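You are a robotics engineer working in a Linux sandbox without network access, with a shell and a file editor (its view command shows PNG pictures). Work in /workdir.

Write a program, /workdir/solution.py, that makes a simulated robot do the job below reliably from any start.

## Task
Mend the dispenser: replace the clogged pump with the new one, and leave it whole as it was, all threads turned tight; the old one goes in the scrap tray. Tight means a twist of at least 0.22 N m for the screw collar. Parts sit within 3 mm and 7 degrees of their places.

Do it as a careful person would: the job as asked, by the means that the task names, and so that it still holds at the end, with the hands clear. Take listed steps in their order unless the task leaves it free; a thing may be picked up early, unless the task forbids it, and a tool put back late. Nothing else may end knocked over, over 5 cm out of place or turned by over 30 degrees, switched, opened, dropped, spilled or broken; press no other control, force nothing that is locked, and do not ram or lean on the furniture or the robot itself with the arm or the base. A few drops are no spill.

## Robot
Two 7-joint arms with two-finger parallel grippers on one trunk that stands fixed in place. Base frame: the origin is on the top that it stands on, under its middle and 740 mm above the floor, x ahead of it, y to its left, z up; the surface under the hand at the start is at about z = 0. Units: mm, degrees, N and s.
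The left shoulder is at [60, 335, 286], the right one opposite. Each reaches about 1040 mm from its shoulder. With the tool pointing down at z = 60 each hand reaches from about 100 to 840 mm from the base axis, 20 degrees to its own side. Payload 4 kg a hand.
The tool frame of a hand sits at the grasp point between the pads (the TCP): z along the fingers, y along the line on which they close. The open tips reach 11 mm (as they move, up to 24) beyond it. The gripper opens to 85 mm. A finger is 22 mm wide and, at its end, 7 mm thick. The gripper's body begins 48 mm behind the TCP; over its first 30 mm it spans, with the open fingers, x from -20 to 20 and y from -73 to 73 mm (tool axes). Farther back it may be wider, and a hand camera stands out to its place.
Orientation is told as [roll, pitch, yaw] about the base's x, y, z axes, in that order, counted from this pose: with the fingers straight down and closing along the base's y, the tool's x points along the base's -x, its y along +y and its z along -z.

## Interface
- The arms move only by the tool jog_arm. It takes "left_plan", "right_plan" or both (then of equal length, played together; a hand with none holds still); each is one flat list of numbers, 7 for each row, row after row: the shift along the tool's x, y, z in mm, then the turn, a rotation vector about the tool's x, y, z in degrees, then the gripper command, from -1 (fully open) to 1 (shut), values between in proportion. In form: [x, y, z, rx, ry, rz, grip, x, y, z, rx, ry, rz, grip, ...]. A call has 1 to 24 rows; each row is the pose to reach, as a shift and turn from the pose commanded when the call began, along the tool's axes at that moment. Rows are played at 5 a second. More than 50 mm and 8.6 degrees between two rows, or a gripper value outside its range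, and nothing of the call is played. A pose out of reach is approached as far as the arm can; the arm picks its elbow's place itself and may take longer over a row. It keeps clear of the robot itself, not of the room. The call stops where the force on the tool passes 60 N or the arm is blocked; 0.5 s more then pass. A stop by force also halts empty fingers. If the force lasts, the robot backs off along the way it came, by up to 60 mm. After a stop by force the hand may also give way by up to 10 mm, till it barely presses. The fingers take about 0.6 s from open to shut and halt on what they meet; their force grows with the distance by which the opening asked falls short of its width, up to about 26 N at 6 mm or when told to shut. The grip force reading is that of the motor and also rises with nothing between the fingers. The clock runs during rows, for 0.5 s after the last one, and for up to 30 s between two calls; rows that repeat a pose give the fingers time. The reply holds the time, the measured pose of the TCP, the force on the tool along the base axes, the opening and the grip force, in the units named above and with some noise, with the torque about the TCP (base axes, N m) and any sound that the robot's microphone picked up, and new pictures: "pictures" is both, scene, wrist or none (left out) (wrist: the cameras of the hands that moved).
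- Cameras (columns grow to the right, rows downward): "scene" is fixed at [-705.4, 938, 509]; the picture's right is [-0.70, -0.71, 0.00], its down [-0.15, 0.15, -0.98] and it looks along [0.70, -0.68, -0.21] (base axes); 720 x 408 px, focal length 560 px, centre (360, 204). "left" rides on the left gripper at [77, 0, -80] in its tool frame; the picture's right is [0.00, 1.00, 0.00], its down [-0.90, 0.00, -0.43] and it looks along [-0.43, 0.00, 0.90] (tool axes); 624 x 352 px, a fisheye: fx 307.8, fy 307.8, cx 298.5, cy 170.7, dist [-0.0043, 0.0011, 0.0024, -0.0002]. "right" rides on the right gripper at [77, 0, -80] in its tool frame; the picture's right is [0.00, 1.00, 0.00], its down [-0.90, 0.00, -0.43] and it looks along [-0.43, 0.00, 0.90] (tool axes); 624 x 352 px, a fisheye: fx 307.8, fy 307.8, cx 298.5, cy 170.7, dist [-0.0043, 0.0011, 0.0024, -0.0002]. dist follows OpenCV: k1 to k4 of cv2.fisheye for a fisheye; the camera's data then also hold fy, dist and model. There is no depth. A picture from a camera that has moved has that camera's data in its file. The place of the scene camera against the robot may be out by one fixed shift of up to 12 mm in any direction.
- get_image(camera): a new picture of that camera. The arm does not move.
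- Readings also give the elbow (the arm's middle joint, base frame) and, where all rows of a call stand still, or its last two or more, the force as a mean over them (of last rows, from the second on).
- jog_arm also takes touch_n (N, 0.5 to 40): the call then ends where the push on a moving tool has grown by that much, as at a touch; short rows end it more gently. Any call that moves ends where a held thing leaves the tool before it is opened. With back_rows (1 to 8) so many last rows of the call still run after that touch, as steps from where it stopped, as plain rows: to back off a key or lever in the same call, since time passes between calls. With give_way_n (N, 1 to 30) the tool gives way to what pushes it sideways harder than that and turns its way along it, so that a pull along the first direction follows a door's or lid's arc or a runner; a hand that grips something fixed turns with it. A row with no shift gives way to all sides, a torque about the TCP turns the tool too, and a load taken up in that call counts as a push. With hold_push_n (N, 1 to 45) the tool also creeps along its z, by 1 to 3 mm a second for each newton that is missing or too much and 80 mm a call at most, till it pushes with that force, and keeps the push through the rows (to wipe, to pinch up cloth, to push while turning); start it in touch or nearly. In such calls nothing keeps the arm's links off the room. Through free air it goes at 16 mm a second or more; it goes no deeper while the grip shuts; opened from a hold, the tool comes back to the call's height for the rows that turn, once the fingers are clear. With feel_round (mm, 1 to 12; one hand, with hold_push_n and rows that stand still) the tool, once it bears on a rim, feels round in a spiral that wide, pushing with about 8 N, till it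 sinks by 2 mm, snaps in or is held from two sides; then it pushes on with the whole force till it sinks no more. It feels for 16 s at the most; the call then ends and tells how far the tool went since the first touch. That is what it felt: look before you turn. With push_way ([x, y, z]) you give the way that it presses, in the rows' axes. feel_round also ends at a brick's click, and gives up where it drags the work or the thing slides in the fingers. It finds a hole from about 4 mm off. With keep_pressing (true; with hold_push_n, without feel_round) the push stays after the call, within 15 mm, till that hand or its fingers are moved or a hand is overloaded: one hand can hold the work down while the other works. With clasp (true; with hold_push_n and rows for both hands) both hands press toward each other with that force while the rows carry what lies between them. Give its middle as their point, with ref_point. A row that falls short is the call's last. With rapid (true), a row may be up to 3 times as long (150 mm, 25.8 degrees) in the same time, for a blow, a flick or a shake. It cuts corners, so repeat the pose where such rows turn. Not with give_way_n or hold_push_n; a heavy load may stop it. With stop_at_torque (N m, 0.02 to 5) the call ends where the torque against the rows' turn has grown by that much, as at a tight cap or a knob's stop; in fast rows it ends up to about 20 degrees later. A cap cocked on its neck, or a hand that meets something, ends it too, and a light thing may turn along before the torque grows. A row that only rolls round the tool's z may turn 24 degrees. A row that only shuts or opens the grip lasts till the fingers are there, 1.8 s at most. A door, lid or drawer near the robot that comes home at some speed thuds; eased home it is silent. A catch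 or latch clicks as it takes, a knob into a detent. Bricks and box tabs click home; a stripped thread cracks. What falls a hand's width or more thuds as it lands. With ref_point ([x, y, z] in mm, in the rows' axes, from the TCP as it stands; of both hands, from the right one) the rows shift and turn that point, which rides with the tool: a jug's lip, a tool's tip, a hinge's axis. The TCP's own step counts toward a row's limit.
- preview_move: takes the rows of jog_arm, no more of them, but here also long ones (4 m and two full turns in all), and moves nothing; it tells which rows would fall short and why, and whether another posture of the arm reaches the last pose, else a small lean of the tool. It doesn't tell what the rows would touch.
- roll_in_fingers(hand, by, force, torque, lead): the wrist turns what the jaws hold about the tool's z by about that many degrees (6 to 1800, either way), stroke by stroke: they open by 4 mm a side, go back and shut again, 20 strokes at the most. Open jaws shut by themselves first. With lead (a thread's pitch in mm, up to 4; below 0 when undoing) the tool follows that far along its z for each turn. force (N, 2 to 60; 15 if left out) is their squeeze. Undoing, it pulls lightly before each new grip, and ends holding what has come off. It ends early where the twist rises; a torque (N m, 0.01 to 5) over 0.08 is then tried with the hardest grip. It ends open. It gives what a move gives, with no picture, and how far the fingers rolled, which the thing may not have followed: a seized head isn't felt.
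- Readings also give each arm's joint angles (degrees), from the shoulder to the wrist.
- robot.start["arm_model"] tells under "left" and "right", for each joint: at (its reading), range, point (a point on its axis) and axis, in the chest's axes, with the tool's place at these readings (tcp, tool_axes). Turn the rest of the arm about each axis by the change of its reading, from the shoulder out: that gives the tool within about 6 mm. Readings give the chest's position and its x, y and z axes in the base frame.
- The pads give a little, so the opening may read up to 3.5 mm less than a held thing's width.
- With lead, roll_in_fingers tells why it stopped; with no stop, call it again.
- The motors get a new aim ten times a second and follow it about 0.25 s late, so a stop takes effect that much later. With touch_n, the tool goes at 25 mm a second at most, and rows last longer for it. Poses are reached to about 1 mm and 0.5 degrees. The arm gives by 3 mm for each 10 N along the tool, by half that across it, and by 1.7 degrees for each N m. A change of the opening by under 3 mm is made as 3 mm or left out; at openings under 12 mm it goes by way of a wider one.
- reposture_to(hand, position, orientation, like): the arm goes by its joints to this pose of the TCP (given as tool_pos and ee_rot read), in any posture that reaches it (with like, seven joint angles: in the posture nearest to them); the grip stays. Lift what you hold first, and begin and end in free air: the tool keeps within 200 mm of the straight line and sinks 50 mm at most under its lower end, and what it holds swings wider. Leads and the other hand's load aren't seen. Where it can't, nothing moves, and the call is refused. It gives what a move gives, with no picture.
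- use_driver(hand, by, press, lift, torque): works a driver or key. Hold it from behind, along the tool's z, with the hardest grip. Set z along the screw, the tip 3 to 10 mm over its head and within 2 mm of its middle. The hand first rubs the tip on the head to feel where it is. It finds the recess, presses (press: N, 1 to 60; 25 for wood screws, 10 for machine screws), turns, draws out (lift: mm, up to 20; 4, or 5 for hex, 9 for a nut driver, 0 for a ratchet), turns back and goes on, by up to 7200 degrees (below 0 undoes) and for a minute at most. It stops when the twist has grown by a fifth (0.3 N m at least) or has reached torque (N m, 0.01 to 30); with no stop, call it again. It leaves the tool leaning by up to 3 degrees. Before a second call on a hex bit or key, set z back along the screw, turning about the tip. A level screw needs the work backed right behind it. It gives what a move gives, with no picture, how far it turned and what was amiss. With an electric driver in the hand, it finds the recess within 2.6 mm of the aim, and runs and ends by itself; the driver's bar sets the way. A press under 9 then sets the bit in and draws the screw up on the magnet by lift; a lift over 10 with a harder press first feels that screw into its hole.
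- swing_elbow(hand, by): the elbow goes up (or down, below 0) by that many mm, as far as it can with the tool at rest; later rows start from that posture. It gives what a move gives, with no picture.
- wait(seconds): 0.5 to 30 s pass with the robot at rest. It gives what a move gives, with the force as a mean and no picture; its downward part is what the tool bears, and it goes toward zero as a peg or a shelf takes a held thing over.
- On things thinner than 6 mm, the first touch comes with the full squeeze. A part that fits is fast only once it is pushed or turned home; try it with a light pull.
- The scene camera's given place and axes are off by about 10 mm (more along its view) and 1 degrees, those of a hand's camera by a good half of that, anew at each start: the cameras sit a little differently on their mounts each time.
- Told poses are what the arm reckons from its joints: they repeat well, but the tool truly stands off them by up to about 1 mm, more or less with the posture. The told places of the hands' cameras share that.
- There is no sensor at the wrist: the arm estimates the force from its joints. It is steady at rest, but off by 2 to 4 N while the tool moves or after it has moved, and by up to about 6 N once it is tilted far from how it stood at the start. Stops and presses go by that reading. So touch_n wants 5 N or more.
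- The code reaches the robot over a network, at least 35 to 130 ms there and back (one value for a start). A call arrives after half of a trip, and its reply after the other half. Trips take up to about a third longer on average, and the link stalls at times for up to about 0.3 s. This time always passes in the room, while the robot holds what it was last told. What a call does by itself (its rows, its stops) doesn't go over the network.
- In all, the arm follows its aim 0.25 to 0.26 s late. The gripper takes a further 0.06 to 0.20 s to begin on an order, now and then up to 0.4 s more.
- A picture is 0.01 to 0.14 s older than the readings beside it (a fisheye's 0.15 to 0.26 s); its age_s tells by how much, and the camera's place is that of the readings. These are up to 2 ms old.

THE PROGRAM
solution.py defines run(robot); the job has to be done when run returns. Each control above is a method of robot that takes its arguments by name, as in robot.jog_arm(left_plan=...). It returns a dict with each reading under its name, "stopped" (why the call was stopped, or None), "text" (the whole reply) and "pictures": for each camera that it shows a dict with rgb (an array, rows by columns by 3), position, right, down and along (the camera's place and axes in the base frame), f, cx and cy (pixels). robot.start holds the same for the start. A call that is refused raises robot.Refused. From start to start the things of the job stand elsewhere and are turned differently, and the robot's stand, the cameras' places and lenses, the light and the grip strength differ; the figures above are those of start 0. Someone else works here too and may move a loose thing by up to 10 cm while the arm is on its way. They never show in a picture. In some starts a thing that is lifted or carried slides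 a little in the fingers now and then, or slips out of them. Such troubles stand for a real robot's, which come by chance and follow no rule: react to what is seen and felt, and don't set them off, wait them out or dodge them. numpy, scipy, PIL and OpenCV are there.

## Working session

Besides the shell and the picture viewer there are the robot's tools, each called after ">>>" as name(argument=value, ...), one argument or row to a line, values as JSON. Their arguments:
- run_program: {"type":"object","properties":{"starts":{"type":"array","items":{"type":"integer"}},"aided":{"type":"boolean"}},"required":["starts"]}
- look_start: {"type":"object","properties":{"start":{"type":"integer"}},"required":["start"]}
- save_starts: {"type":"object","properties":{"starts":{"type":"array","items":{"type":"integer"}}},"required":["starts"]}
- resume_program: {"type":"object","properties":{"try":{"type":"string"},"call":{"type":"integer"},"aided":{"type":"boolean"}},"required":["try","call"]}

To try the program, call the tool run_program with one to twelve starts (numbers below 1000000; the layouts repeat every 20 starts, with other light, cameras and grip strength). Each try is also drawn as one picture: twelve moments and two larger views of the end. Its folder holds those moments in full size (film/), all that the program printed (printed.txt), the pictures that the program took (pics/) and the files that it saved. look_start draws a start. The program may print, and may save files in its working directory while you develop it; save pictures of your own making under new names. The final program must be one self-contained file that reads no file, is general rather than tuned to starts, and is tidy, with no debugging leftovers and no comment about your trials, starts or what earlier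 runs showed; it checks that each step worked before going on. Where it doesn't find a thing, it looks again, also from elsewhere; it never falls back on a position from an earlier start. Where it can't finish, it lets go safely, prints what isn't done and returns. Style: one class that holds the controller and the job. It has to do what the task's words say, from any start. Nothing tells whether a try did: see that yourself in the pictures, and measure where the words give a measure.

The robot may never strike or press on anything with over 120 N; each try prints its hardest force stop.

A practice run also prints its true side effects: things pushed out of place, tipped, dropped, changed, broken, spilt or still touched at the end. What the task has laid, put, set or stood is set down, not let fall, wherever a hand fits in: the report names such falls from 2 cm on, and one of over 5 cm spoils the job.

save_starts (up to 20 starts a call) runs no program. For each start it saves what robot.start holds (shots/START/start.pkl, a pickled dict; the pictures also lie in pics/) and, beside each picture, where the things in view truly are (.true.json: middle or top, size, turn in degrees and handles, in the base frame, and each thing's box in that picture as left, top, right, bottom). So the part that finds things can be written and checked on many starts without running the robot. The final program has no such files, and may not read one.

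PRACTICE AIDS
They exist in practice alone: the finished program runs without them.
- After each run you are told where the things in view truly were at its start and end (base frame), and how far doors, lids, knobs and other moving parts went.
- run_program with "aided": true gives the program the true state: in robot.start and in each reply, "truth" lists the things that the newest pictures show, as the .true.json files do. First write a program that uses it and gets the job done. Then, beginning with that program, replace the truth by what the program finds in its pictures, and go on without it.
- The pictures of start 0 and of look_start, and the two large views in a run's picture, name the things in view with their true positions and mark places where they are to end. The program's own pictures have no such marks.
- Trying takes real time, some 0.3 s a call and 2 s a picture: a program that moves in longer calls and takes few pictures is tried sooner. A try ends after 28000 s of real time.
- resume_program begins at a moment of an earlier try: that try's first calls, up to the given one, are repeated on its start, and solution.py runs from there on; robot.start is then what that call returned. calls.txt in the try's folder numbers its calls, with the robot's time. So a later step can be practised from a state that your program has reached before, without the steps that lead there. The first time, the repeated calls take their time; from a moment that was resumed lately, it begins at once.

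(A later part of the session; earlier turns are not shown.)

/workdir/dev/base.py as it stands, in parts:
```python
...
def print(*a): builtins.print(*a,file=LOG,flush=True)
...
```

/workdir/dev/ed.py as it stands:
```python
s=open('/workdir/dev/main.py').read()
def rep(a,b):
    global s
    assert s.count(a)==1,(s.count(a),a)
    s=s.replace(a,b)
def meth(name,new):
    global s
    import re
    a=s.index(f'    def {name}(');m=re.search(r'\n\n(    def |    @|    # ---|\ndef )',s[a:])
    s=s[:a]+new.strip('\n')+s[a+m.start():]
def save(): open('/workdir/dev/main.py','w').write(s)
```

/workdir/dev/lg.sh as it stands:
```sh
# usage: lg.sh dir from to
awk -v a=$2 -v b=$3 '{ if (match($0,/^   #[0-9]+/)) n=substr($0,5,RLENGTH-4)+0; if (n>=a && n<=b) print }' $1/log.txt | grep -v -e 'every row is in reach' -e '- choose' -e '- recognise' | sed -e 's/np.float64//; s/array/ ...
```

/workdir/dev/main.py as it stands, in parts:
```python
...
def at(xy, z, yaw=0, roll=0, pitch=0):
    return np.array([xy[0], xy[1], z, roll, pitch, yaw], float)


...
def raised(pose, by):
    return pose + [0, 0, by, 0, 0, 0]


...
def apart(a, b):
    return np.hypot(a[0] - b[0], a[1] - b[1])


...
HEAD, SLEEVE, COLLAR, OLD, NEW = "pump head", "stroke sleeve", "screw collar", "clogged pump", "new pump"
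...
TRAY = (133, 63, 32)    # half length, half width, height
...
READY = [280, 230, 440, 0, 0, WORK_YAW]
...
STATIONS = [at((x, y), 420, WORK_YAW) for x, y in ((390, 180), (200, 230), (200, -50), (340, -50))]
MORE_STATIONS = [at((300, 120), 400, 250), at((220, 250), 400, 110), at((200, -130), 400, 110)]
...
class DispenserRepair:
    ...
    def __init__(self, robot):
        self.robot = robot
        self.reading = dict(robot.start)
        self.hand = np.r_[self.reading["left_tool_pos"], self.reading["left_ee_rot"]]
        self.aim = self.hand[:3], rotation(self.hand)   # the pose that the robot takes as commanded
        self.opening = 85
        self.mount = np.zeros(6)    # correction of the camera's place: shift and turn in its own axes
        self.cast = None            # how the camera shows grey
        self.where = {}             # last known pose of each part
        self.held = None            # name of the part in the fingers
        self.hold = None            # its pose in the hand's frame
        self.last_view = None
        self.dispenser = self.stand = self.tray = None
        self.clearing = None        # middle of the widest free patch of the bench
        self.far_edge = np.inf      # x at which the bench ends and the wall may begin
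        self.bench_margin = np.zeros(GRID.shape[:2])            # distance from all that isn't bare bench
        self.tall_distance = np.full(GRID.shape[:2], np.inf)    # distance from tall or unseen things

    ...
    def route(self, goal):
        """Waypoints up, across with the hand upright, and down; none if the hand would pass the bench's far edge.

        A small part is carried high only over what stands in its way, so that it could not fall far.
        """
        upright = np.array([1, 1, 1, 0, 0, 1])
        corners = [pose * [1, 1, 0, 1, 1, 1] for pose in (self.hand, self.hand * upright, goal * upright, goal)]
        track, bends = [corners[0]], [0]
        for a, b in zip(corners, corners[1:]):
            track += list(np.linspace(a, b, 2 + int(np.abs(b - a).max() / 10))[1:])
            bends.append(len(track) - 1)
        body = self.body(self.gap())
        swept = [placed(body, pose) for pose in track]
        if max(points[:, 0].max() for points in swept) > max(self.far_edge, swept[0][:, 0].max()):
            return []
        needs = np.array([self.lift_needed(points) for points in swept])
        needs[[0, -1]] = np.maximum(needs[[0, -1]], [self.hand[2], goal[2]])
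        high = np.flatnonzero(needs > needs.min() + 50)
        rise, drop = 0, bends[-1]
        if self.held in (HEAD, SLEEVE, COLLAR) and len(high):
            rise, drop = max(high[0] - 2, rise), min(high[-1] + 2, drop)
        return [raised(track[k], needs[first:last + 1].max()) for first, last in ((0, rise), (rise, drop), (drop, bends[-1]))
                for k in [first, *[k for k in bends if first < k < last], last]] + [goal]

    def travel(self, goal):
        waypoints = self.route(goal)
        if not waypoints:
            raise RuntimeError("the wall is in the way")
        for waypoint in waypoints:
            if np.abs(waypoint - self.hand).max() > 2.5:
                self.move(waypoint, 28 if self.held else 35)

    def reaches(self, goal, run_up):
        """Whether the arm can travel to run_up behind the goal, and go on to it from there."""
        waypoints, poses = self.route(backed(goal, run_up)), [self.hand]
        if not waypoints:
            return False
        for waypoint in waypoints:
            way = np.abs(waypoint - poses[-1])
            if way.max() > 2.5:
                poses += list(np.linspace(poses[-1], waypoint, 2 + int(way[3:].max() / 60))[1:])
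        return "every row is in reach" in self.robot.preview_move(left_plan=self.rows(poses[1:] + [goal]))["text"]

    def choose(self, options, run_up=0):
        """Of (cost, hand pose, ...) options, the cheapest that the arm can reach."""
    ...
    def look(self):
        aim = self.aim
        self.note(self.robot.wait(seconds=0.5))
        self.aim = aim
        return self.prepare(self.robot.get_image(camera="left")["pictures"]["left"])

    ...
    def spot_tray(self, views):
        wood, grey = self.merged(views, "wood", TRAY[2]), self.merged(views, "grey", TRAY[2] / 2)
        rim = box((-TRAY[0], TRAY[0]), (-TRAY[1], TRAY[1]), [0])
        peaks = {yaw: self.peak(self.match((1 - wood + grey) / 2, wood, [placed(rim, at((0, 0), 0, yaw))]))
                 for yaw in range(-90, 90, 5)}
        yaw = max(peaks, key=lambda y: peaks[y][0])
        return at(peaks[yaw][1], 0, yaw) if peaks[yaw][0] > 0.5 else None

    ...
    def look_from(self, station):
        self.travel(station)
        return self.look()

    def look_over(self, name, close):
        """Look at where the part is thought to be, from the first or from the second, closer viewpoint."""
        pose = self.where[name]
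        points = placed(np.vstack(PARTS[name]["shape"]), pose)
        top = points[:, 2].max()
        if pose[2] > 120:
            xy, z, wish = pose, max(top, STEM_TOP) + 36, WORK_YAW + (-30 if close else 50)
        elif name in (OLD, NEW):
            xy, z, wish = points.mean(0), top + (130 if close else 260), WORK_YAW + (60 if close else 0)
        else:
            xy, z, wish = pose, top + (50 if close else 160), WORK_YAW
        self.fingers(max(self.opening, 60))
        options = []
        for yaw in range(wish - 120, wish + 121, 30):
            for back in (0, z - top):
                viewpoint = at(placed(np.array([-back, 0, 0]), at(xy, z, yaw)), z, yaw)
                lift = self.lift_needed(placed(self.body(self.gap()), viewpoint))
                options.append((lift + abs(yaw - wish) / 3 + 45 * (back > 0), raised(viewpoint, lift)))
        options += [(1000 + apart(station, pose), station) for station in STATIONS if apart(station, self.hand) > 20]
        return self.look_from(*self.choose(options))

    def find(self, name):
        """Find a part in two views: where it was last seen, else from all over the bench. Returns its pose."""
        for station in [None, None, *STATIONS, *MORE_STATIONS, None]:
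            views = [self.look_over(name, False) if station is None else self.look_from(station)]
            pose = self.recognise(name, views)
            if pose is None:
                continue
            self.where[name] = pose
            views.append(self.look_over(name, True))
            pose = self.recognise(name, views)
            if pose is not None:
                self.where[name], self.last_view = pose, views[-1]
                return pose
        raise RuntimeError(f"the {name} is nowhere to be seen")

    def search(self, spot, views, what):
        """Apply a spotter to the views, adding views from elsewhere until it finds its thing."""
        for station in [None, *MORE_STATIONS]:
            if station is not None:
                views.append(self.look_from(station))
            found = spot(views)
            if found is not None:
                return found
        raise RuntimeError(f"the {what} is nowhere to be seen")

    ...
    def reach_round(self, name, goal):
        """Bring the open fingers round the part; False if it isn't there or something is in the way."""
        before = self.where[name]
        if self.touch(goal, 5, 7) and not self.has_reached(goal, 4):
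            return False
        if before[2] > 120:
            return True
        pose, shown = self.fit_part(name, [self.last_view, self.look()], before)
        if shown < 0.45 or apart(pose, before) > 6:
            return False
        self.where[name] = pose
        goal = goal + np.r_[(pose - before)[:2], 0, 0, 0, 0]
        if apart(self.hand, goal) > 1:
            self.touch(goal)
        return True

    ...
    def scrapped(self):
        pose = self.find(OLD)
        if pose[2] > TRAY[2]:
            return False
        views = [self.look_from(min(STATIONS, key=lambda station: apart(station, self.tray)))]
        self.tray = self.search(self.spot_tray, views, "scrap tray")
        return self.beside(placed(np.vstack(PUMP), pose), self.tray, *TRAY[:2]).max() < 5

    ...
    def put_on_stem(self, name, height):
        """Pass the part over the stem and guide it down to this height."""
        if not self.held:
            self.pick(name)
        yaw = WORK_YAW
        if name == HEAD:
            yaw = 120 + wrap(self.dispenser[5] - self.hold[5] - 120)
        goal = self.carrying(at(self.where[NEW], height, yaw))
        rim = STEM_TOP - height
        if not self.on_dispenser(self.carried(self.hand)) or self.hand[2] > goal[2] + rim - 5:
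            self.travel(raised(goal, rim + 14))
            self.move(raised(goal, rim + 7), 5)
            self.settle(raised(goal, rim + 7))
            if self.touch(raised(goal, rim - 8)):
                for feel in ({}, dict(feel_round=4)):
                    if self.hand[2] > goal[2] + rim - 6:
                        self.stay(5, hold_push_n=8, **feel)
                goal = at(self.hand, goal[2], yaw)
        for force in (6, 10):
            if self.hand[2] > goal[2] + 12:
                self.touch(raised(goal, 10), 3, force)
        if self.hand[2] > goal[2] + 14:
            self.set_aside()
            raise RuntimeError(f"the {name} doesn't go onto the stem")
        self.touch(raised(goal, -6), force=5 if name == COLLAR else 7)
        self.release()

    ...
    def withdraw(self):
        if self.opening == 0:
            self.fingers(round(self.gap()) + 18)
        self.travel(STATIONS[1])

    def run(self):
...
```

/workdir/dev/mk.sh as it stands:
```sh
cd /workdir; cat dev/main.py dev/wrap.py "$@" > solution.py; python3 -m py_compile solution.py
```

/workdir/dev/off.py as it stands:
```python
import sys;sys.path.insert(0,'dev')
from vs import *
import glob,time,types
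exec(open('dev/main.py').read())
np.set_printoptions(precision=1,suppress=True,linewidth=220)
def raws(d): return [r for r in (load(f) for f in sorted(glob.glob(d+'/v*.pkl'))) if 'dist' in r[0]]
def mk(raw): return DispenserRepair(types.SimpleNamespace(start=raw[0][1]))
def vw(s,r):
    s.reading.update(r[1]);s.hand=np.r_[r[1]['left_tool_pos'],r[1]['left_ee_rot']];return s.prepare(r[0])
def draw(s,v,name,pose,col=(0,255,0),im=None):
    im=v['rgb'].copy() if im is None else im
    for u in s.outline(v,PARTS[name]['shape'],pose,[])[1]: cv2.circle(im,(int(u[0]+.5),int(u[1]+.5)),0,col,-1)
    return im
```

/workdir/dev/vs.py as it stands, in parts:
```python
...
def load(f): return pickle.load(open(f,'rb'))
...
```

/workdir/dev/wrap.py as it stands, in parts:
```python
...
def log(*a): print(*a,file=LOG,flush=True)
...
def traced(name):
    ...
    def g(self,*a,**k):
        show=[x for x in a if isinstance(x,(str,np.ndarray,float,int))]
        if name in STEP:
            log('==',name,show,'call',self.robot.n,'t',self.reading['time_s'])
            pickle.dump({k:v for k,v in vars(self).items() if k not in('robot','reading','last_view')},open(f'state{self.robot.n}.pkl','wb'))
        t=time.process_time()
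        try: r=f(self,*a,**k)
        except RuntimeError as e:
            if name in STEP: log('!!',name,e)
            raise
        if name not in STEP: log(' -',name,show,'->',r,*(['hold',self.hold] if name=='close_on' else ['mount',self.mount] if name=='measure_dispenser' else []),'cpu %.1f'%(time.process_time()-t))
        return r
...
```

```bash
cd /workdir; grep -n '== scrap' runs/018_start2/log.txt | head -2; sh dev/lg.sh runs/018_start2 1 5 220; sh dev/lg.sh runs/018_start2 122 162 230 | grep -v fit_part
```

```text
149:== scrap_old_pump [] call 117 t 227.7
215:== scrap_old_pump [] call 158 t 292.4
 #1 right [0.2,0.1,24.1] [-107.0,-8.3,-91.9,89.0,-8.4,90.8,-141.0] [68.0,-262.0,701.1]
 #2 right [0.2,0.1,24.0] [-106.9,-8.3,-91.9,89.0,-8.4,90.8,-141.1] [68.0,-262.0,701.1]
 #3 3.9 [280.1,538.8,439.9] [0.1,0.0,-0.1] F [-2.3,-1.1,1.0] Tz 0.11 gap 85.3 0.0 q [-19,-1,22,83,0,97,-137] 
 #4 10.5 repos {'position': [280,230,440],'orientation': [0,0,180],'like': [0,0,-20,95,0,85,-20]} [280.9,229.5,439.5] [0.0,0.2,-179.8] F [-2.1,0.3,2.7] Tz -0.01 gap 85.3 0.0 q [13,-9,-8,90,-1,98,-22] 
 #5 12.6 [389.0,180.6,439.9] [-0.1,-0.1,179.8] F [-2.2,-0.8,1.7] Tz 0.0 gap 85.3 0.0 q [15,7,-10,74,1,98,-25] 
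 #122 pic v014
 #124 234.7 [153.9,105.7,259.2] [0.0,-0.1,-130.2] F [-1.4,-0.5,0.9] Tz -0.07 gap 64.5 0.0 q [-10,-12,-63,119,-12,66,-96] 
 #125 237.7 [155.1,105.7,259.2] [0.1,0.0,149.5] F [-1.3,-1.1,1.8] Tz 0.05 gap 64.5 0.0 q [9,-7,-49,119,-6,64,-26] 
 #127 pic v015
 - find ['clogged pump'] -> [154.8 104.1 149.4 0. -0. 176.2] cpu 1.5
 #129 240.9 [155.1,105.8,259.2] [0.1,0.0,149.7] F [-1.3,-1.3,1.7] Tz 0.09 gap 34.4 0.0 q [9,-7,-49,119,-6,64,-26] 
 #130 243.3 [201.3,131.6,258.9] [0.2,-0.2,-149.8] F [-1.6,-1.8,1.2] Tz -0.02 gap 34.4 0.2 q [-3,-7,-50,120,-6,64,-73] 
 #131 246.5 [202.0,130.8,259.1] [1.9,-85.0,-151.6] F [0.9,-1.4,1.0] Tz 0.16 gap 34.4 0.1 q [-17,52,-34,113,-28,87,-32] 
 #132 247.4 [201.4,131.4,199.8] [-2.4,-85.2,-147.9] F [-1.2,-2.1,2.3] Tz 0.24 gap 34.4 0.0 q [-15,60,-32,112,-25,82,-30] 
 #133 249.6 {'touch_n': 7} [166.3,111.3,196.7] [-2.5,-85.0,-147.9] F [-1.0,-1.6,1.5] Tz 0.35 gap 34.4 0.0 q [-13,60,-33,118,-27,75,-28] 
 - reach_round ['clogged pump',([167.2,111.2,196.6,0. ,-85. ,210. ])] -> True
 #134 250.9 [166.7,112.0,196.6] [-2.5,-85.0,-147.3] F [-1.2,-0.9,2.3] Tz 0.35 gap 11.5 29.7 q [-13,60,-33,118,-27,75,-27] 
 - close_on ['clogged pump',12] -> True hold [-45.8 0. -18.3 -81.1 55.7 -82.9]
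 #136 252.7 [166.0,111.9,337.0] [-2.8,-84.8,-147.0] F [-0.3,-1.9,0.0] Tz 0.15 gap 11.5 29.9 q [-19,40,-41,117,-36,91,-38] 
 #137 255.8 [166.9,111.8,336.6] [0.1,0.3,-147.3] F [-1.3,-0.1,0.5] Tz 0.01 gap 11.5 29.7 q [-16,-20,-54,108,-16,84,-67] 
 #138 261.2 [199.3,-128.0,336.3] [0.2,0.0,48.0] F [-1.8,0.0,0.3] Tz -0.08 gap 11.5 29.7 q [36,46,-86,70,47,101,22] 
 #139 263.1 [208.6,-197.4,336.2] [0.0,0.0,-0.2] F [-1.2,-2.6,0.9] Tz -0.12 gap 11.5 29.5 q [48,51,-82,52,54,106,76] 
 #140 265.9 [209.3,-197.3,80.3] [-0.1,0.0,-0.1] F [-1.6,0.0,1.5] Tz -0.04 gap 11.5 30.3 q [42,68,-74,80,66,78,62] 
 #141 266.6 [209.4,-197.4,77.1] [0.0,0.0,-0.1] F [-1.5,-1.9,1.5] Tz 0.03 gap 11.5 29.8 q [42,68,-73,80,66,78,62] 
 #142 268.8 {'touch_n': 5} [209.7,-197.9,47.5] [-0.1,0.0,-0.1] F [-1.7,-0.2,2.2] Tz 0.18 gap 11.5 28.9 q [42,70,-71,82,67,75,61] 
 #143 271.2 {'touch_n': 5} [209.5,-197.9,39.9] [0.0,0.0,-0.1] F [-1.7,-0.2,3.3] Tz 0.07 gap 11.5 29.3 q [42,71,-71,82,68,74,61] row 9 TOUCH
 #144 272.4 [209.5,-197.9,39.9] [0.0,0.0,-0.1] F [-1.9,-0.2,2.4] Tz 0.05 gap 30.4 0.0 q [42,71,-71,82,68,74,61] 
 #145 273.7 [210.1,-198.1,89.9] [-0.1,0.0,-0.1] F [-1.6,-1.1,1.3] Tz 0.06 gap 30.4 0.0 q [42,67,-73,80,64,78,63] 
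 - lay_down [([ 209.7,-197.6,39.2,0. ,0. ,0. ]),18] -> True
 #146 274.9 [210.1,-198.1,89.9] [-0.1,0.0,-0.1] F [-1.6,-1.3,1.3] Tz 0.06 gap 60.5 0.0 q [42,67,-73,80,64,78,63] 
 #148 277.6 [210.2,-198.9,297.8] [-0.1,0.1,-0.1] F [-1.2,-1.4,2.1] Tz 0.1 gap 60.5 0.1 q [46,53,-80,59,53,100,74] 
 #149 283.0 [139.0,-197.8,297.8] [0.2,-0.1,166.3] F [-1.0,-0.3,1.2] Tz -0.07 gap 60.5 0.0 q [58,38,-47,63,27,87,-86] 
 #150 284.7 [132.7,-197.8,298.2] [0.1,-0.1,-179.8] F [-0.8,-0.2,2.5] Tz -0.01 gap 60.5 0.1 q [60,37,-43,64,24,87,-99] 
 #152 pic v016
 #154 288.3 [132.4,-196.7,298.6] [0.1,-0.1,-119.9] F [-0.9,-0.4,2.9] Tz 0.02 gap 60.5 0.1 q [66,34,-29,64,16,84,-153] 
 #155 289.7 [133.0,-196.2,167.2] [0.0,0.2,-120.0] F [-0.8,-1.1,1.7] Tz -0.06 gap 60.5 0.1 q [66,40,-27,79,19,64,-156] 
 #157 pic v017
 - find ['clogged pump'] -> [ 163.6 -196.9 20.3 -80.4 51.6 -82.4]
 #158 292.4 [132.7,-196.0,316.2] [0.0,0.1,-120.0] F [-1.4,-1.5,1.8] Tz 0.04 gap 60.5 0.1 q [67,34,-29,61,16,88,-153] ['left hand out of reach,approached as far as the arm can: row 5 (row 5: the arm would meet the other arm; short 
!! scrap_old_pump the hand did not reach [ 133. -196. 420.]: out of reach
== scrap_old_pump [] call 158 t 292.4
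 #160 294.9 [133.8,-197.4,315.7] [-0.1,0.3,179.8] F [-1.3,-0.7,1.8] Tz 0.14 gap 60.5 0.0 q [61,37,-43,61,24,90,-98] 
 #161 295.6 [133.3,-197.1,297.3] [0.0,0.0,180.0] F [-1.9,-1.0,3.2] Tz 0.11 gap 60.5 0.1 q [61,37,-42,64,24,86,-98] 
```

```bash
cd /workdir && cat > dev/tr.py <<'EOF'
# usage: tr.py dir : prints changes of true poses seen in pictures + notable events
import sys,re
last={}
for l in open(sys.argv[1]+'/log.txt'):
    if ' pic v' in l and '[' in l:
        for n,c,y,t in eval(l[l.index('['):]):
            if n in last and (max(abs(a-b) for a,b in zip(c,last[n][0]))>2 or abs(t-last[n][2])>3): print(l.split()[0],l.split()[2],n,c,y,t)
            if n not in last or max(abs(a-b) for a,b in zip(c,last[n][0]))>2 or abs(t-last[n][2])>3: last[n]=(c,y,t)
    elif l.startswith(('==','!!')): print(l.strip()[:150])
    elif re.search(r"left the tool|leant|REFUSED|\] \['| \['.*(thud|click|crack)",l) and 'preview' not in l and not l.startswith(' -'): print(l.split()[0],l[l.index(' q [')+30:].strip()[:170] if ' q [' in l else l[:170])
EOF
python3 dev/tr.py runs/018_start19 | head -24; sh dev/lg.sh runs/018_start19 25 75 150 | grep -v fit_part
```

```text
== survey [] call 0 t 0.0
== take_off ['pump head'] call 27 t 39.3
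== take_off ['stroke sleeve'] call 52 t 72.7
#58 v010 pump head [289.0, 206.0, 16.0] -83.0 0
== take_off ['screw collar'] call 79 t 106.3
#85 v012 stroke sleeve [376.0, 150.0, 10.0] -90.0 0
== scrap_old_pump [] call 115 t 225.8
#120 v014 screw collar [374.0, 254.0, 10.0] -10.0 0
#149 v016 clogged pump [140.0, -191.0, 18.0] 83.0 84
!! scrap_old_pump the hand did not reach [ 136. -191.  420.]: out of reach
== scrap_old_pump [] call 155 t 289.3
!! scrap_old_pump the hand did not reach [ 136. -192.  420.]: out of reach
== scrap_old_pump [] call 166 t 300.6
!! scrap_old_pump the hand did not reach [ 136. -191.  420.]: out of reach
== scrap_old_pump [] call 177 t 311.8
!! scrap_old_pump the hand did not reach [ 137. -191.  420.]: out of reach
== scrap_old_pump [] call 188 t 323.1
!! scrap_old_pump the hand did not reach [ 136. -191.  420.]: out of reach
== withdraw [] call 199 t 334.3
!! withdraw the hand did not reach [ 136. -191.  420.]: out of reach
 #25 38.2 [150.0,104.8,290.0] [0.2,0.1,-99.9] F [2.0,-1.6,0.1] Tz -0.09 gap 85.2 0.1 q [-41,-42,-55,115,-33,91,-86] 
 #27 pic v007
 - measure_dispenser [([150.,105.,0.,0.,0.,180.])] -> [154.5 104.6 0. 0. 0. 179.9] mount [-0.5 -4.5 5.3 0.3 0.3 0.1]
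 - spot_stand [] -> [195. 305. 0. 0. 0. 0.]
 - spot_tray [] -> [ 140. -197.5 0. 0. 0. 0. ] cpu 0.7
== take_off ['pump head'] call 27 t 39.3
 #29 43.1 [154.2,104.2,289.7] [-0.1,-0.3,-130.2] F [2.1,-0.6,-0.6] Tz 0.0 gap 85.2 0.0 q [-34,-33,-59,115,-28,84,-67] 
 #30 43.8 [154.9,104.8,270.6] [-0.2,-0.2,-130.0] F [-0.7,-0.7,0.5] Tz 0.0 gap 85.2 0.1 q [-35,-33,-61,118,-29,81,-66] 
 #32 pic v008
 #34 50.1 [153.9,104.2,272.3] [0.0,-0.1,149.9] F [-0.6,-2.9,-0.9] Tz -0.1 gap 85.2 0.0 q [-10,-14,-61,117,-13,69,-15] 
 #36 pic v009
 - find ['pump head'] -> [154.2 104.4 203.8 0.4 1.4 179.8] cpu 2.2
 #38 52.7 [154.3,104.4,272.3] [0.0,-0.1,150.1] F [-0.6,-2.9,-0.9] Tz -0.09 gap 54.2 0.1 q [-10,-14,-61,117,-13,69,-15] 
 #39 53.5 [153.9,104.8,277.6] [0.0,0.0,150.1] F [-0.6,-2.5,-1.1] Tz -0.14 gap 54.2 0.1 q [-10,-14,-60,116,-13,70,-15] 
 #40 55.1 [154.4,104.5,277.1] [0.0,0.1,-179.9] F [0.4,-0.6,0.3] Tz -0.1 gap 54.2 0.0 q [-20,-21,-63,117,-19,73,-35] 
 #41 57.3 {'touch_n': 7} [154.4,104.8,237.9] [0.0,0.0,179.9] F [0.5,-0.9,0.7] Tz -0.05 gap 54.2 0.1 q [-26,-19,-71,122,-20,65,-35] 
 - reach_round ['pump head',([154.2,104.4,237.3,0. ,0. ,179.8])] -> True
 #42 58.7 [154.3,104.9,238.0] [0.0,0.1,179.5] F [-1.1,0.0,0.2] Tz -0.11 gap 31.6 35.7 q [-26,-19,-71,122,-20,65,-35] 
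 - close_on ['pump head',32] -> True hold [ 0.1 0. -34.2 0.4 1.3 0.3]
 #43 59.8 [154.2,104.6,246.4] [0.0,0.1,179.5] F [-0.7,-1.6,-2.1] Tz -0.14 gap 31.6 35.9 q [-24,-19,-69,121,-19,67,-35] 
 #45 60.9 [154.1,104.7,270.0] [0.0,0.1,179.5] F [-0.5,-0.7,-0.3] Tz -0.12 gap 31.6 36.1 q [-21,-20,-64,118,-19,72,-35] 
 #46 62.5 [269.5,178.8,269.2] [0.1,0.0,179.6] F [0.1,-3.2,1.1] Tz -0.06 gap 31.6 36.1 q [-28,-5,-57,116,-5,66,-26] 
 #47 64.5 [268.0,178.9,73.7] [0.1,0.3,-179.9] F [-0.7,-1.8,0.4] Tz -0.07 gap 31.6 36.2 q [6,26,-37,138,39,25,-77] 
 #48 65.8 [315.5,209.6,73.8] [0.0,0.2,-180.0] F [-0.5,-1.9,0.8] Tz -0.08 gap 31.6 35.8 q [-5,29,-40,134,40,29,-67] 
 #49 68.0 {'touch_n': 5} [314.5,210.0,42.4] [0.0,0.2,-180.0] F [0.2,-1.0,0.9] Tz -0.01 gap 31.6 35.7 q [1,32,-31,136,48,22,-75] 
 #50 70.2 {'touch_n': 5} [314.6,209.8,34.9] [0.0,0.2,-180.0] F [-0.8,-1.7,1.3] Tz -0.19 gap 31.6 35.5 q [3,33,-28,136,50,20,-76] row 8 TOUCH
 #51 71.3 [314.7,209.8,34.9] [0.0,0.2,-180.0] F [-0.5,-1.7,0.7] Tz -0.21 gap 49.9 0.1 q [3,33,-28,136,50,20,-76] 
 #52 72.7 [314.6,209.4,84.8] [0.0,0.3,-180.0] F [1.4,-0.9,-0.2] Tz -0.2 gap 49.9 0.1 q [-7,27,-42,133,37,30,-64] 
 - lay_down [([315.5,209.9,34.5,0. ,0. ,180. ]),9] -> True
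== take_off ['stroke sleeve'] call 52 t 72.7
 #53 73.9 [314.5,209.5,84.9] [-0.4,0.0,180.0] F [1.2,-1.2,-0.8] Tz -0.17 gap 60.1 0.1 q [-6,27,-42,133,36,31,-64] 
 #55 75.6 [315.0,209.0,256.8] [-0.5,0.0,180.0] F [-0.1,-0.1,-0.2] Tz -0.1 gap 60.1 0.0 q [-37,4,-64,114,4,63,-29] 
 #56 77.8 [154.2,104.9,257.5] [-0.1,0.3,-130.1] F [1.7,-1.5,0.9] Tz -0.05 gap 60.1 0.1 q [-32,-30,-65,119,-27,75,-71] 
 #58 pic v010
 #60 82.1 [153.7,103.8,257.9] [0.3,-0.2,149.9] F [-0.2,-1.6,-0.1] Tz -0.04 gap 60.1 0.0 q [-7,-10,-62,119,-10,65,-19] 
 #62 pic v011
 - find ['stroke sleeve'] -> [154.3 104.4 163. 0. -0. 186.4]
 #64 84.7 [153.8,103.8,258.0] [0.2,-0.2,150.0] F [-0.2,-1.6,-0.1] Tz -0.05 gap 42.8 0.0 q [-7,-10,-62,119,-10,65,-19] 
 #65 86.3 [155.0,104.7,258.4] [0.2,-0.1,-179.8] F [0.8,-1.2,-0.3] Tz -0.06 gap 42.8 0.1 q [-17,-16,-65,119,-16,67,-40] 
 #66 87.1 [154.2,104.5,230.1] [0.1,-0.2,-179.9] F [0.6,-2.1,1.0] Tz -0.05 gap 42.8 0.1 q [-23,-13,-74,123,-15,61,-43] 
 #67 89.4 {'touch_n': 7} [155.1,104.8,189.9] [0.1,-0.1,-180.0] F [-0.8,-2.4,1.3] Tz 0.07 gap 42.8 0.1 q [-40,-14,-91,128,-17,52,-40] 
 - reach_round ['stroke sleeve',([154.3,104.4,190. ,0. ,0. ,180. ])] -> True
 #68 90.8 [155.0,104.7,189.9] [0.1,-0.2,-180.0] F [-0.8,-2.4,1.3] Tz 0.08 gap 20.8 36.0 q [-40,-14,-91,128,-17,52,-40] 
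 - close_on ['stroke sleeve',21] -> True hold [ 0.6 0. -27. -0.1 0.2 6.4]
 #69 92.0 [155.1,104.9,197.8] [0.1,-0.2,-180.0] F [-0.2,0.2,-1.1] Tz -0.08 gap 20.8 36.0 q [-36,-13,-88,127,-16,54,-41] 
 #71 93.5 [156.1,104.9,262.0] [0.1,-0.1,-180.0] F [-0.3,-1.4,0.1] Tz -0.05 gap 20.8 36.2 q [-16,-15,-65,119,-15,68,-42] 
 #72 94.9 [251.4,123.8,261.8] [0.1,-0.2,-180.0] F [0.4,-2.0,0.2] Tz -0.12 gap 20.8 35.9 q [-24,4,-73,114,4,64,-50] 
 #73 96.8 [250.1,124.7,84.1] [0.1,-0.1,-180.0] F [1.1,-1.6,1.6] Tz -0.09 gap 20.8 35.2 q [12,28,-45,133,39,32,-89] 
 #74 98.4 [375.8,149.8,83.9] [-0.1,-0.1,180.0] F [-1.5,-0.8,-0.1] Tz -0.09 gap 20.8 35.9 q [-2,36,-45,118,40,41,-69] 
 #75 99.2 [375.6,150.5,65.1] [-0.1,0.0,179.9] F [0.3,-1.2,0.2] Tz -0.06 gap 20.8 35.8 q [0,38,-42,119,42,38,-71] 
```

```bash
cd /workdir && cat > /tmp/e.py <<'EOF'
exec(open('/workdir/dev/ed.py').read())
rep('''        needs[[0, -1]] = np.maximum(needs[[0, -1]], [self.hand[2], goal[2]])
''','')
rep('''        return [raised(track[k], needs[first:last + 1].max()) for first, last in ((0, rise), (rise, drop), (drop, bends[-1]))
                for k in [first, *[k for k in bends if first < k < last], last]] + [goal]
''','''        waypoints = []
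        for first, last in ((0, rise), (rise, drop), (drop, bends[-1])):
            for k in [first, *[bend for bend in bends if first < bend < last], last]:
                end_height = self.hand[2] if k <= bends[1] else goal[2] if k >= bends[2] else 0
                waypoints.append(raised(track[k], max(end_height, needs[first:last + 1].max())))
        return waypoints + [goal]
''')
rep('def reaches(self, goal, run_up):','def reaches(self, goal, run_up=0):')
rep('''        self.last_view = None
''','''        self.last_views = None      # the far and the close view in which a part was last found
''')
rep('''        for station in [None, None, *STATIONS, *MORE_STATIONS, None]:
            views =''','''        for station in [None, None, *STATIONS, *MORE_STATIONS, None]:
            if station is not None and not self.reaches(station):
                continue
            views =''')
rep('self.where[name], self.last_view = pose, views[-1]','self.where[name], self.last_views = pose, views')
rep('[self.last_view, self.look()]','[self.last_views[1], self.look()]')
rep('''            if station is not None:
                views.append(self.look_from(station))''','''            if station is not None and self.reaches(station):
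                views.append(self.look_from(station))''')
rep('''        views = [self.look_from(min(STATIONS, key=lambda station: apart(station, self.tray)))]
        self.tray = self.search(self.spot_tray, views, "scrap tray")
''','''        if apart(pose, self.tray) < TRAY[0]:
            self.tray = self.search(self.spot_tray, self.last_views[:1], "scrap tray")
''')
rep('''        self.travel(STATIONS[1])
''','''        self.travel(*self.choose([(apart(station, READY), station) for station in STATIONS]))
''')
save()
EOF
python3 /tmp/e.py; sed -i "s/'last_view')/'last_views')/" dev/wrap.py; cat > /tmp/a.py <<'EOF'
exec(open('dev/off.py').read())
for d in sorted(glob.glob('runs/018_*')):
    raw=raws(d);s=mk(raw);vars(s).update(load(sorted(glob.glob(d+'/state*.pkl'),key=len)[-1]))
    r=[r for r in raw if r[1]['left_tool_pos'][1]<-150][0]
    v=vw(s,r);pk=s.peak;L=[]
    s.peak=lambda c:(L.append(pk(c)[0]),pk(c))[1]
    print(d[-8:],s.spot_tray([v]),round(max(L),2))
s.held=SLEEVE;s.hold=np.array([0,0,-27,0,0,0.]);s.reading['left_finger_gap']=21
for a,b in (((154,105,198),(375,150,65)),((375,150,27),(154,105,262))):
    s.hand=at(a,a[2],180);print(np.array(s.route(at(b,b[2],180)))[:,:3].round().tolist())
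EOF
python3 /tmp/a.py; python3 dev/tr.py runs/018_start12 | tail -22;  sh dev/lg.sh runs/018_start4 160 400 130 | grep -v -e fit_part -e 'pic v' | grep -e TOUCH -e nip_up -e stop_at -e seated -e hold_push -e '==' | head -50
```

```text
8_start0 None 0.47
_start12 [ 120.  -197.5    0.     0.     0.     0. ] 0.5
_start13 [ 112.5 -197.5    0.     0.     0.     0. ] 0.53
_start19 None 0.47
8_start2 None 0.47
8_start3 [ 130.  -197.5    0.     0.     0.     0. ] 0.61
8_start4 [ 107.5 -200.     0.     0.     0.     0. ] 0.54
8_start9 [ 120.  -197.5    0.     0.     0.     0. ] 0.54
[[154.0, 105.0, 198.0], [154.0, 105.0, 198.0], [154.0, 105.0, 198.0], [154.0, 105.0, 198.0], [250.0, 125.0, 191.0], [250.0, 125.0, 84.0], [375.0, 150.0, 84.0], [375.0, 150.0, 84.0], [375.0, 150.0, 65.0]]
[[375.0, 150.0, 84.0], [375.0, 150.0, 84.0], [250.0, 125.0, 84.0], [250.0, 125.0, 191.0], [154.0, 105.0, 262.0], [154.0, 105.0, 262.0], [154.0, 105.0, 262.0], [154.0, 105.0, 262.0], [154.0, 105.0, 262.0]]
== survey [] call 0 t 0.0
== take_off ['pump head'] call 25 t 38.0
== take_off ['stroke sleeve'] call 50 t 71.6
#56 v010 pump head [288.0, 209.0, 16.0] -90.0 0
== take_off ['screw collar'] call 77 t 106.0
#83 v012 stroke sleeve [374.0, 149.0, 10.0] -90.0 0
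== scrap_old_pump [] call 115 t 236.7
#120 v014 screw collar [375.0, 254.0, 10.0] 10.0 0
#150 v016 clogged pump [138.0, -193.0, 18.0] 85.0 84
== insert_new_pump [] call 159 t 306.1
#190 v021 new pump [155.0, 106.0, 123.0] -81.0 0
== screw_on_collar [] call 195 t 354.4
#204 v024 screw collar [426.0, 205.0, 10.0] 6.0 0
#237 v028 screw collar [153.0, 106.0, 155.0] 166.0 0
#313 v030 screw collar [153.0, 106.0, 146.0] 157.0 0
== refit ['stroke sleeve'] call 317 t 551.1
#361 v037 stroke sleeve [154.0, 107.0, 173.0] -60.0 0
== refit ['pump head'] call 365 t 607.9
#406 v044 pump head [127.0, 107.0, 218.0] -90.0 0
== withdraw [] call 410 t 659.0
 - seated ['new pump'] -> True cpu 0.8
== screw_on_collar [] call 193 t 332.4
 #236 396.9 {'stop_at_torque': 0.3} [154.4,104.4,173.1] [0.0,-0.1,62.1] F [-0.5,0.9,2.3] Tz 0.14 gap 46.4 38.1 q [40,4,-28,131,3,4
 #240 408.9 {'stop_at_torque': 0.3} [155.0,104.7,172.9] [0.1,0.1,61.9] F [1.9,-1.8,0.3] Tz 0.25 gap 45.6 37.6 q [38,4,-30,131,3,44
 #244 420.9 {'stop_at_torque': 0.3} [154.9,104.2,173.1] [0.0,-0.1,115.8] F [1.3,0.0,1.8] Tz 0.13 gap 45.2 38.5 q [41,4,-26,131,2,4
 - nip_up [([154.7,104.4,173.4,0. ,0. ,180. ])] -> 0.060000000000000005
 #265 447.0 {'stop_at_torque': 0.3} [154.4,104.9,172.9] [-0.1,0.0,62.2] F [2.2,-0.4,1.7] Tz 0.02 gap 46.4 38.5 q [36,4,-32,131,3,4
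 #269 461.8 {'stop_at_torque': 0.3} [154.3,104.5,173.0] [-0.1,0.1,62.0] F [1.1,0.9,1.0] Tz 0.13 gap 46.8 38.5 q [35,4,-33,131,3,44
 #273 477.6 {'stop_at_torque': 0.3} [154.4,104.6,173.3] [0.0,-0.2,61.8] F [-1.0,-1.6,1.3] Tz 0.07 gap 46.4 38.7 q [34,5,-34,131,4,
 #277 488.1 {'stop_at_torque': 0.3} [154.4,104.5,173.9] [0.0,-0.1,121.0] F [2.8,-1.1,1.4] Tz -0.21 gap 46.4 38.7 q [38,4,-29,131,3
 - nip_up [([154.7,104.4,173.4,0. ,0. ,180. ])] -> 0.49000000000000005
 - seated ['screw collar'] -> True
== refit ['stroke sleeve'] call 294 t 507.2
 - seated ['stroke sleeve'] -> False
 #325 541.1 {'hold_push_n': 8} [154.4,104.6,241.9] [0.0,0.0,179.9] F [1.7,-0.2,1.3] Tz 0.19 gap 20.8 38.4 q [51,-3,-14,123,-1,60,-
 #326 561.9 {'hold_push_n': 8,'feel_round': 4} [156.4,105.8,188.9] [0.0,-0.3,179.8] F [-2.3,-0.7,8.4] Tz 0.05 gap 20.8 38.9 q [50,
 - seated ['stroke sleeve'] -> True
== refit ['pump head'] call 339 t 575.3
 - seated ['pump head'] -> False
 #373 610.5 {'hold_push_n': 8} [156.0,105.3,244.5] [0.0,-0.2,179.9] F [1.4,-1.0,2.7] Tz 0.11 gap 31.6 39.1 q [54,-4,-11,122,-1,61,
 - seated ['pump head'] -> True
== withdraw [] call 386 t 625.3
```

```bash
cd /workdir && cat > /tmp/e.py <<'EOF'
exec(open('/workdir/dev/ed.py').read())
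rep('''        if apart(pose, self.tray) < TRAY[0]:
            self.tray = self.search(self.spot_tray, self.last_views[:1], "scrap tray")
''','''        self.tray = self.search(self.spot_tray, [self.look_from(self.station_near(self.tray))], "scrap tray")
''')
rep('''        self.travel(*self.choose([(apart(station, READY), station) for station in STATIONS]))
''','''        self.travel(self.station_near(READY))
''')
rep('''    def look_over(self''','''    def station_near(self, place):
        return self.choose([(apart(station, place), station) for station in STATIONS])[0]

    def look_over(self''')
rep('''        self.last_views = None      # the far and the close view in which a part was last found
''','''        self.last_view = None       # the close view in which a part was last found
''')
rep('self.where[name], self.last_views = pose, views','self.where[name], self.last_view = pose, views[-1]')
rep('[self.last_views[1], self.look()]','[self.last_view, self.look()]')
save()
EOF
python3 /tmp/e.py; sed -i "s/'last_views')/'last_view')/" dev/wrap.py; sh dev/mk.sh; sh dev/lg.sh runs/018_start4 294 378 130 | grep -v -e 'pic v' | grep -e find -e close_on -e '#32[2-9]' -e '#37' -e '#31[5-9]' -e reach_r
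```

```text
 - find ['screw collar'] -> [154.8 104.4 136. 0.1 -0.3 -36.5]
 - find ['new pump'] -> [154.1 104.9 148.9 0. 0.3 9.8]
 - find ['stroke sleeve'] -> [ 375.6 149.3 -1.2 0.1 -0. -165.1]
 #315 527.6 {'touch_n': 7} [375.8,149.4,25.2] [0.0,0.0,179.9] F [2.5,-1.3,2.4] Tz 0.23 gap 43.2 0.0 q [28,36,-1,122,2,21,-32] 
 - reach_round ['stroke sleeve',([375.6,149.3,25.8,0. ,0. ,180. ])] -> True
 #318 530.1 [375.9,149.4,25.5] [0.1,0.0,179.9] F [2.5,-1.3,2.4] Tz 0.25 gap 20.8 39.1 q [28,35,-1,122,2,21,-32] 
 - close_on ['stroke sleeve',21] -> True hold [ 0.1 0. -25.9 0. 0. 15.1]
 #319 531.3 [375.5,149.3,84.2] [0.1,0.1,179.9] F [2.9,-1.1,0.2] Tz -0.21 gap 20.8 38.8 q [27,27,-2,119,2,32,-31] 
 #322 536.3 [154.2,104.8,260.8] [0.1,0.0,179.9] F [2.4,-0.2,0.5] Tz -0.06 gap 20.8 39.1 q [51,-5,-14,120,-1,64,-64] 
 #323 537.2 [154.4,104.6,253.3] [0.0,0.0,179.9] F [2.4,-1.5,1.7] Tz 0.03 gap 20.8 38.7 q [51,-4,-14,121,-1,63,-64] 
 #324 539.6 {'touch_n': 5} [154.8,104.6,245.0] [0.0,0.0,179.9] F [1.1,0.3,3.7] Tz 0.16 gap 20.8 38.4 q [51,-4,-14,122,-1,61,-65] r
 #325 541.1 {'hold_push_n': 8} [154.4,104.6,241.9] [0.0,0.0,179.9] F [1.7,-0.2,1.3] Tz 0.19 gap 20.8 38.4 q [51,-3,-14,123,-1,60,-
 #326 561.9 {'hold_push_n': 8,'feel_round': 4} [156.4,105.8,188.9] [0.0,-0.3,179.8] F [-2.3,-0.7,8.4] Tz 0.05 gap 20.8 38.9 q [50,
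 #327 563.1 {'touch_n': 7} [155.9,105.8,188.7] [0.0,-0.2,179.9] F [-1.7,-1.4,2.8] Tz 0.09 gap 20.8 38.8 q [50,1,-16,129,0,48,-66] 
 #328 564.3 [158.1,106.3,188.6] [0.0,-0.2,179.9] F [2.0,-0.3,2.0] Tz 0.08 gap 38.7 0.0 q [50,1,-16,129,0,48,-66] 
 #329 565.6 [160.2,106.8,238.9] [0.0,-0.2,179.9] F [1.8,-0.3,0.7] Tz -0.12 gap 38.7 0.0 q [49,-3,-15,123,-1,60,-63] 
 - find ['stroke sleeve'] -> [ 155.2 105.4 162.8 -0. -0.2 -164.8]
 - find ['new pump'] -> [154.9 105.6 149.1 0. 0.3 7.2]
 - find ['pump head'] -> [ 315.6 210. -0.4 0.2 0.4 -179. ]
 - reach_round ['pump head',([315.6,210. ,33.1,0. ,0. ,181. ])] -> True
 - close_on ['pump head',32] -> True hold [ 0.3 0. -32.7 0.2 -0. 0.1]
 #370 605.8 [155.0,105.1,260.6] [0.0,-0.2,179.9] F [1.4,-0.2,0.9] Tz 0.07 gap 31.6 38.9 q [54,-5,-11,120,-1,64,-64] 
 #371 606.5 [156.0,105.9,260.5] [0.0,-0.2,179.9] F [1.7,-1.2,0.7] Tz 0.04 gap 31.6 38.5 q [54,-5,-10,120,-1,64,-64] 
 #372 609.0 {'touch_n': 5} [155.7,105.6,251.7] [0.0,-0.2,179.9] F [2.4,-0.1,1.9] Tz 0.07 gap 31.6 38.6 q [54,-4,-11,121,-1,62,-64]
 #373 610.5 {'hold_push_n': 8} [156.0,105.3,244.5] [0.0,-0.2,179.9] F [1.4,-1.0,2.7] Tz 0.11 gap 31.6 39.1 q [54,-4,-11,122,-1,61,
 #374 613.1 {'touch_n': 7} [155.4,105.4,235.9] [0.0,0.5,179.9] F [1.4,0.8,2.3] Tz 0.0 gap 31.6 38.7 q [54,-3,-12,124,0,59,-66] row
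 #375 614.5 [155.4,105.4,235.8] [0.0,0.5,179.9] F [1.6,0.8,1.6] Tz 0.01 gap 50.1 0.1 q [54,-3,-12,124,0,59,-66] 
 #376 615.9 [155.9,105.6,286.1] [0.1,0.5,180.0] F [1.7,0.0,0.8] Tz -0.3 gap 50.1 0.1 q [53,-7,-11,117,-1,69,-64] 
 #377 617.0 [155.8,105.6,285.8] [0.1,0.5,179.9] F [1.5,-0.1,1.3] Tz -0.3 gap 60.1 0.1 q [53,-7,-11,117,-1,69,-64] 
```

```bash
cd /workdir && cat > /tmp/e.py <<'EOF'
exec(open('/workdir/dev/ed.py').read())
rep('''                for feel in ({}, dict(feel_round=4)):
                    if self.hand[2] > goal[2] + rim - 6:''','''                for feel in ({}, {}, dict(feel_round=4)):
                    if self.hand[2] > goal[2] + rim - 4.5:''')
save()
EOF
python3 /tmp/e.py; sh dev/mk.sh
```

```text
(no output)
```

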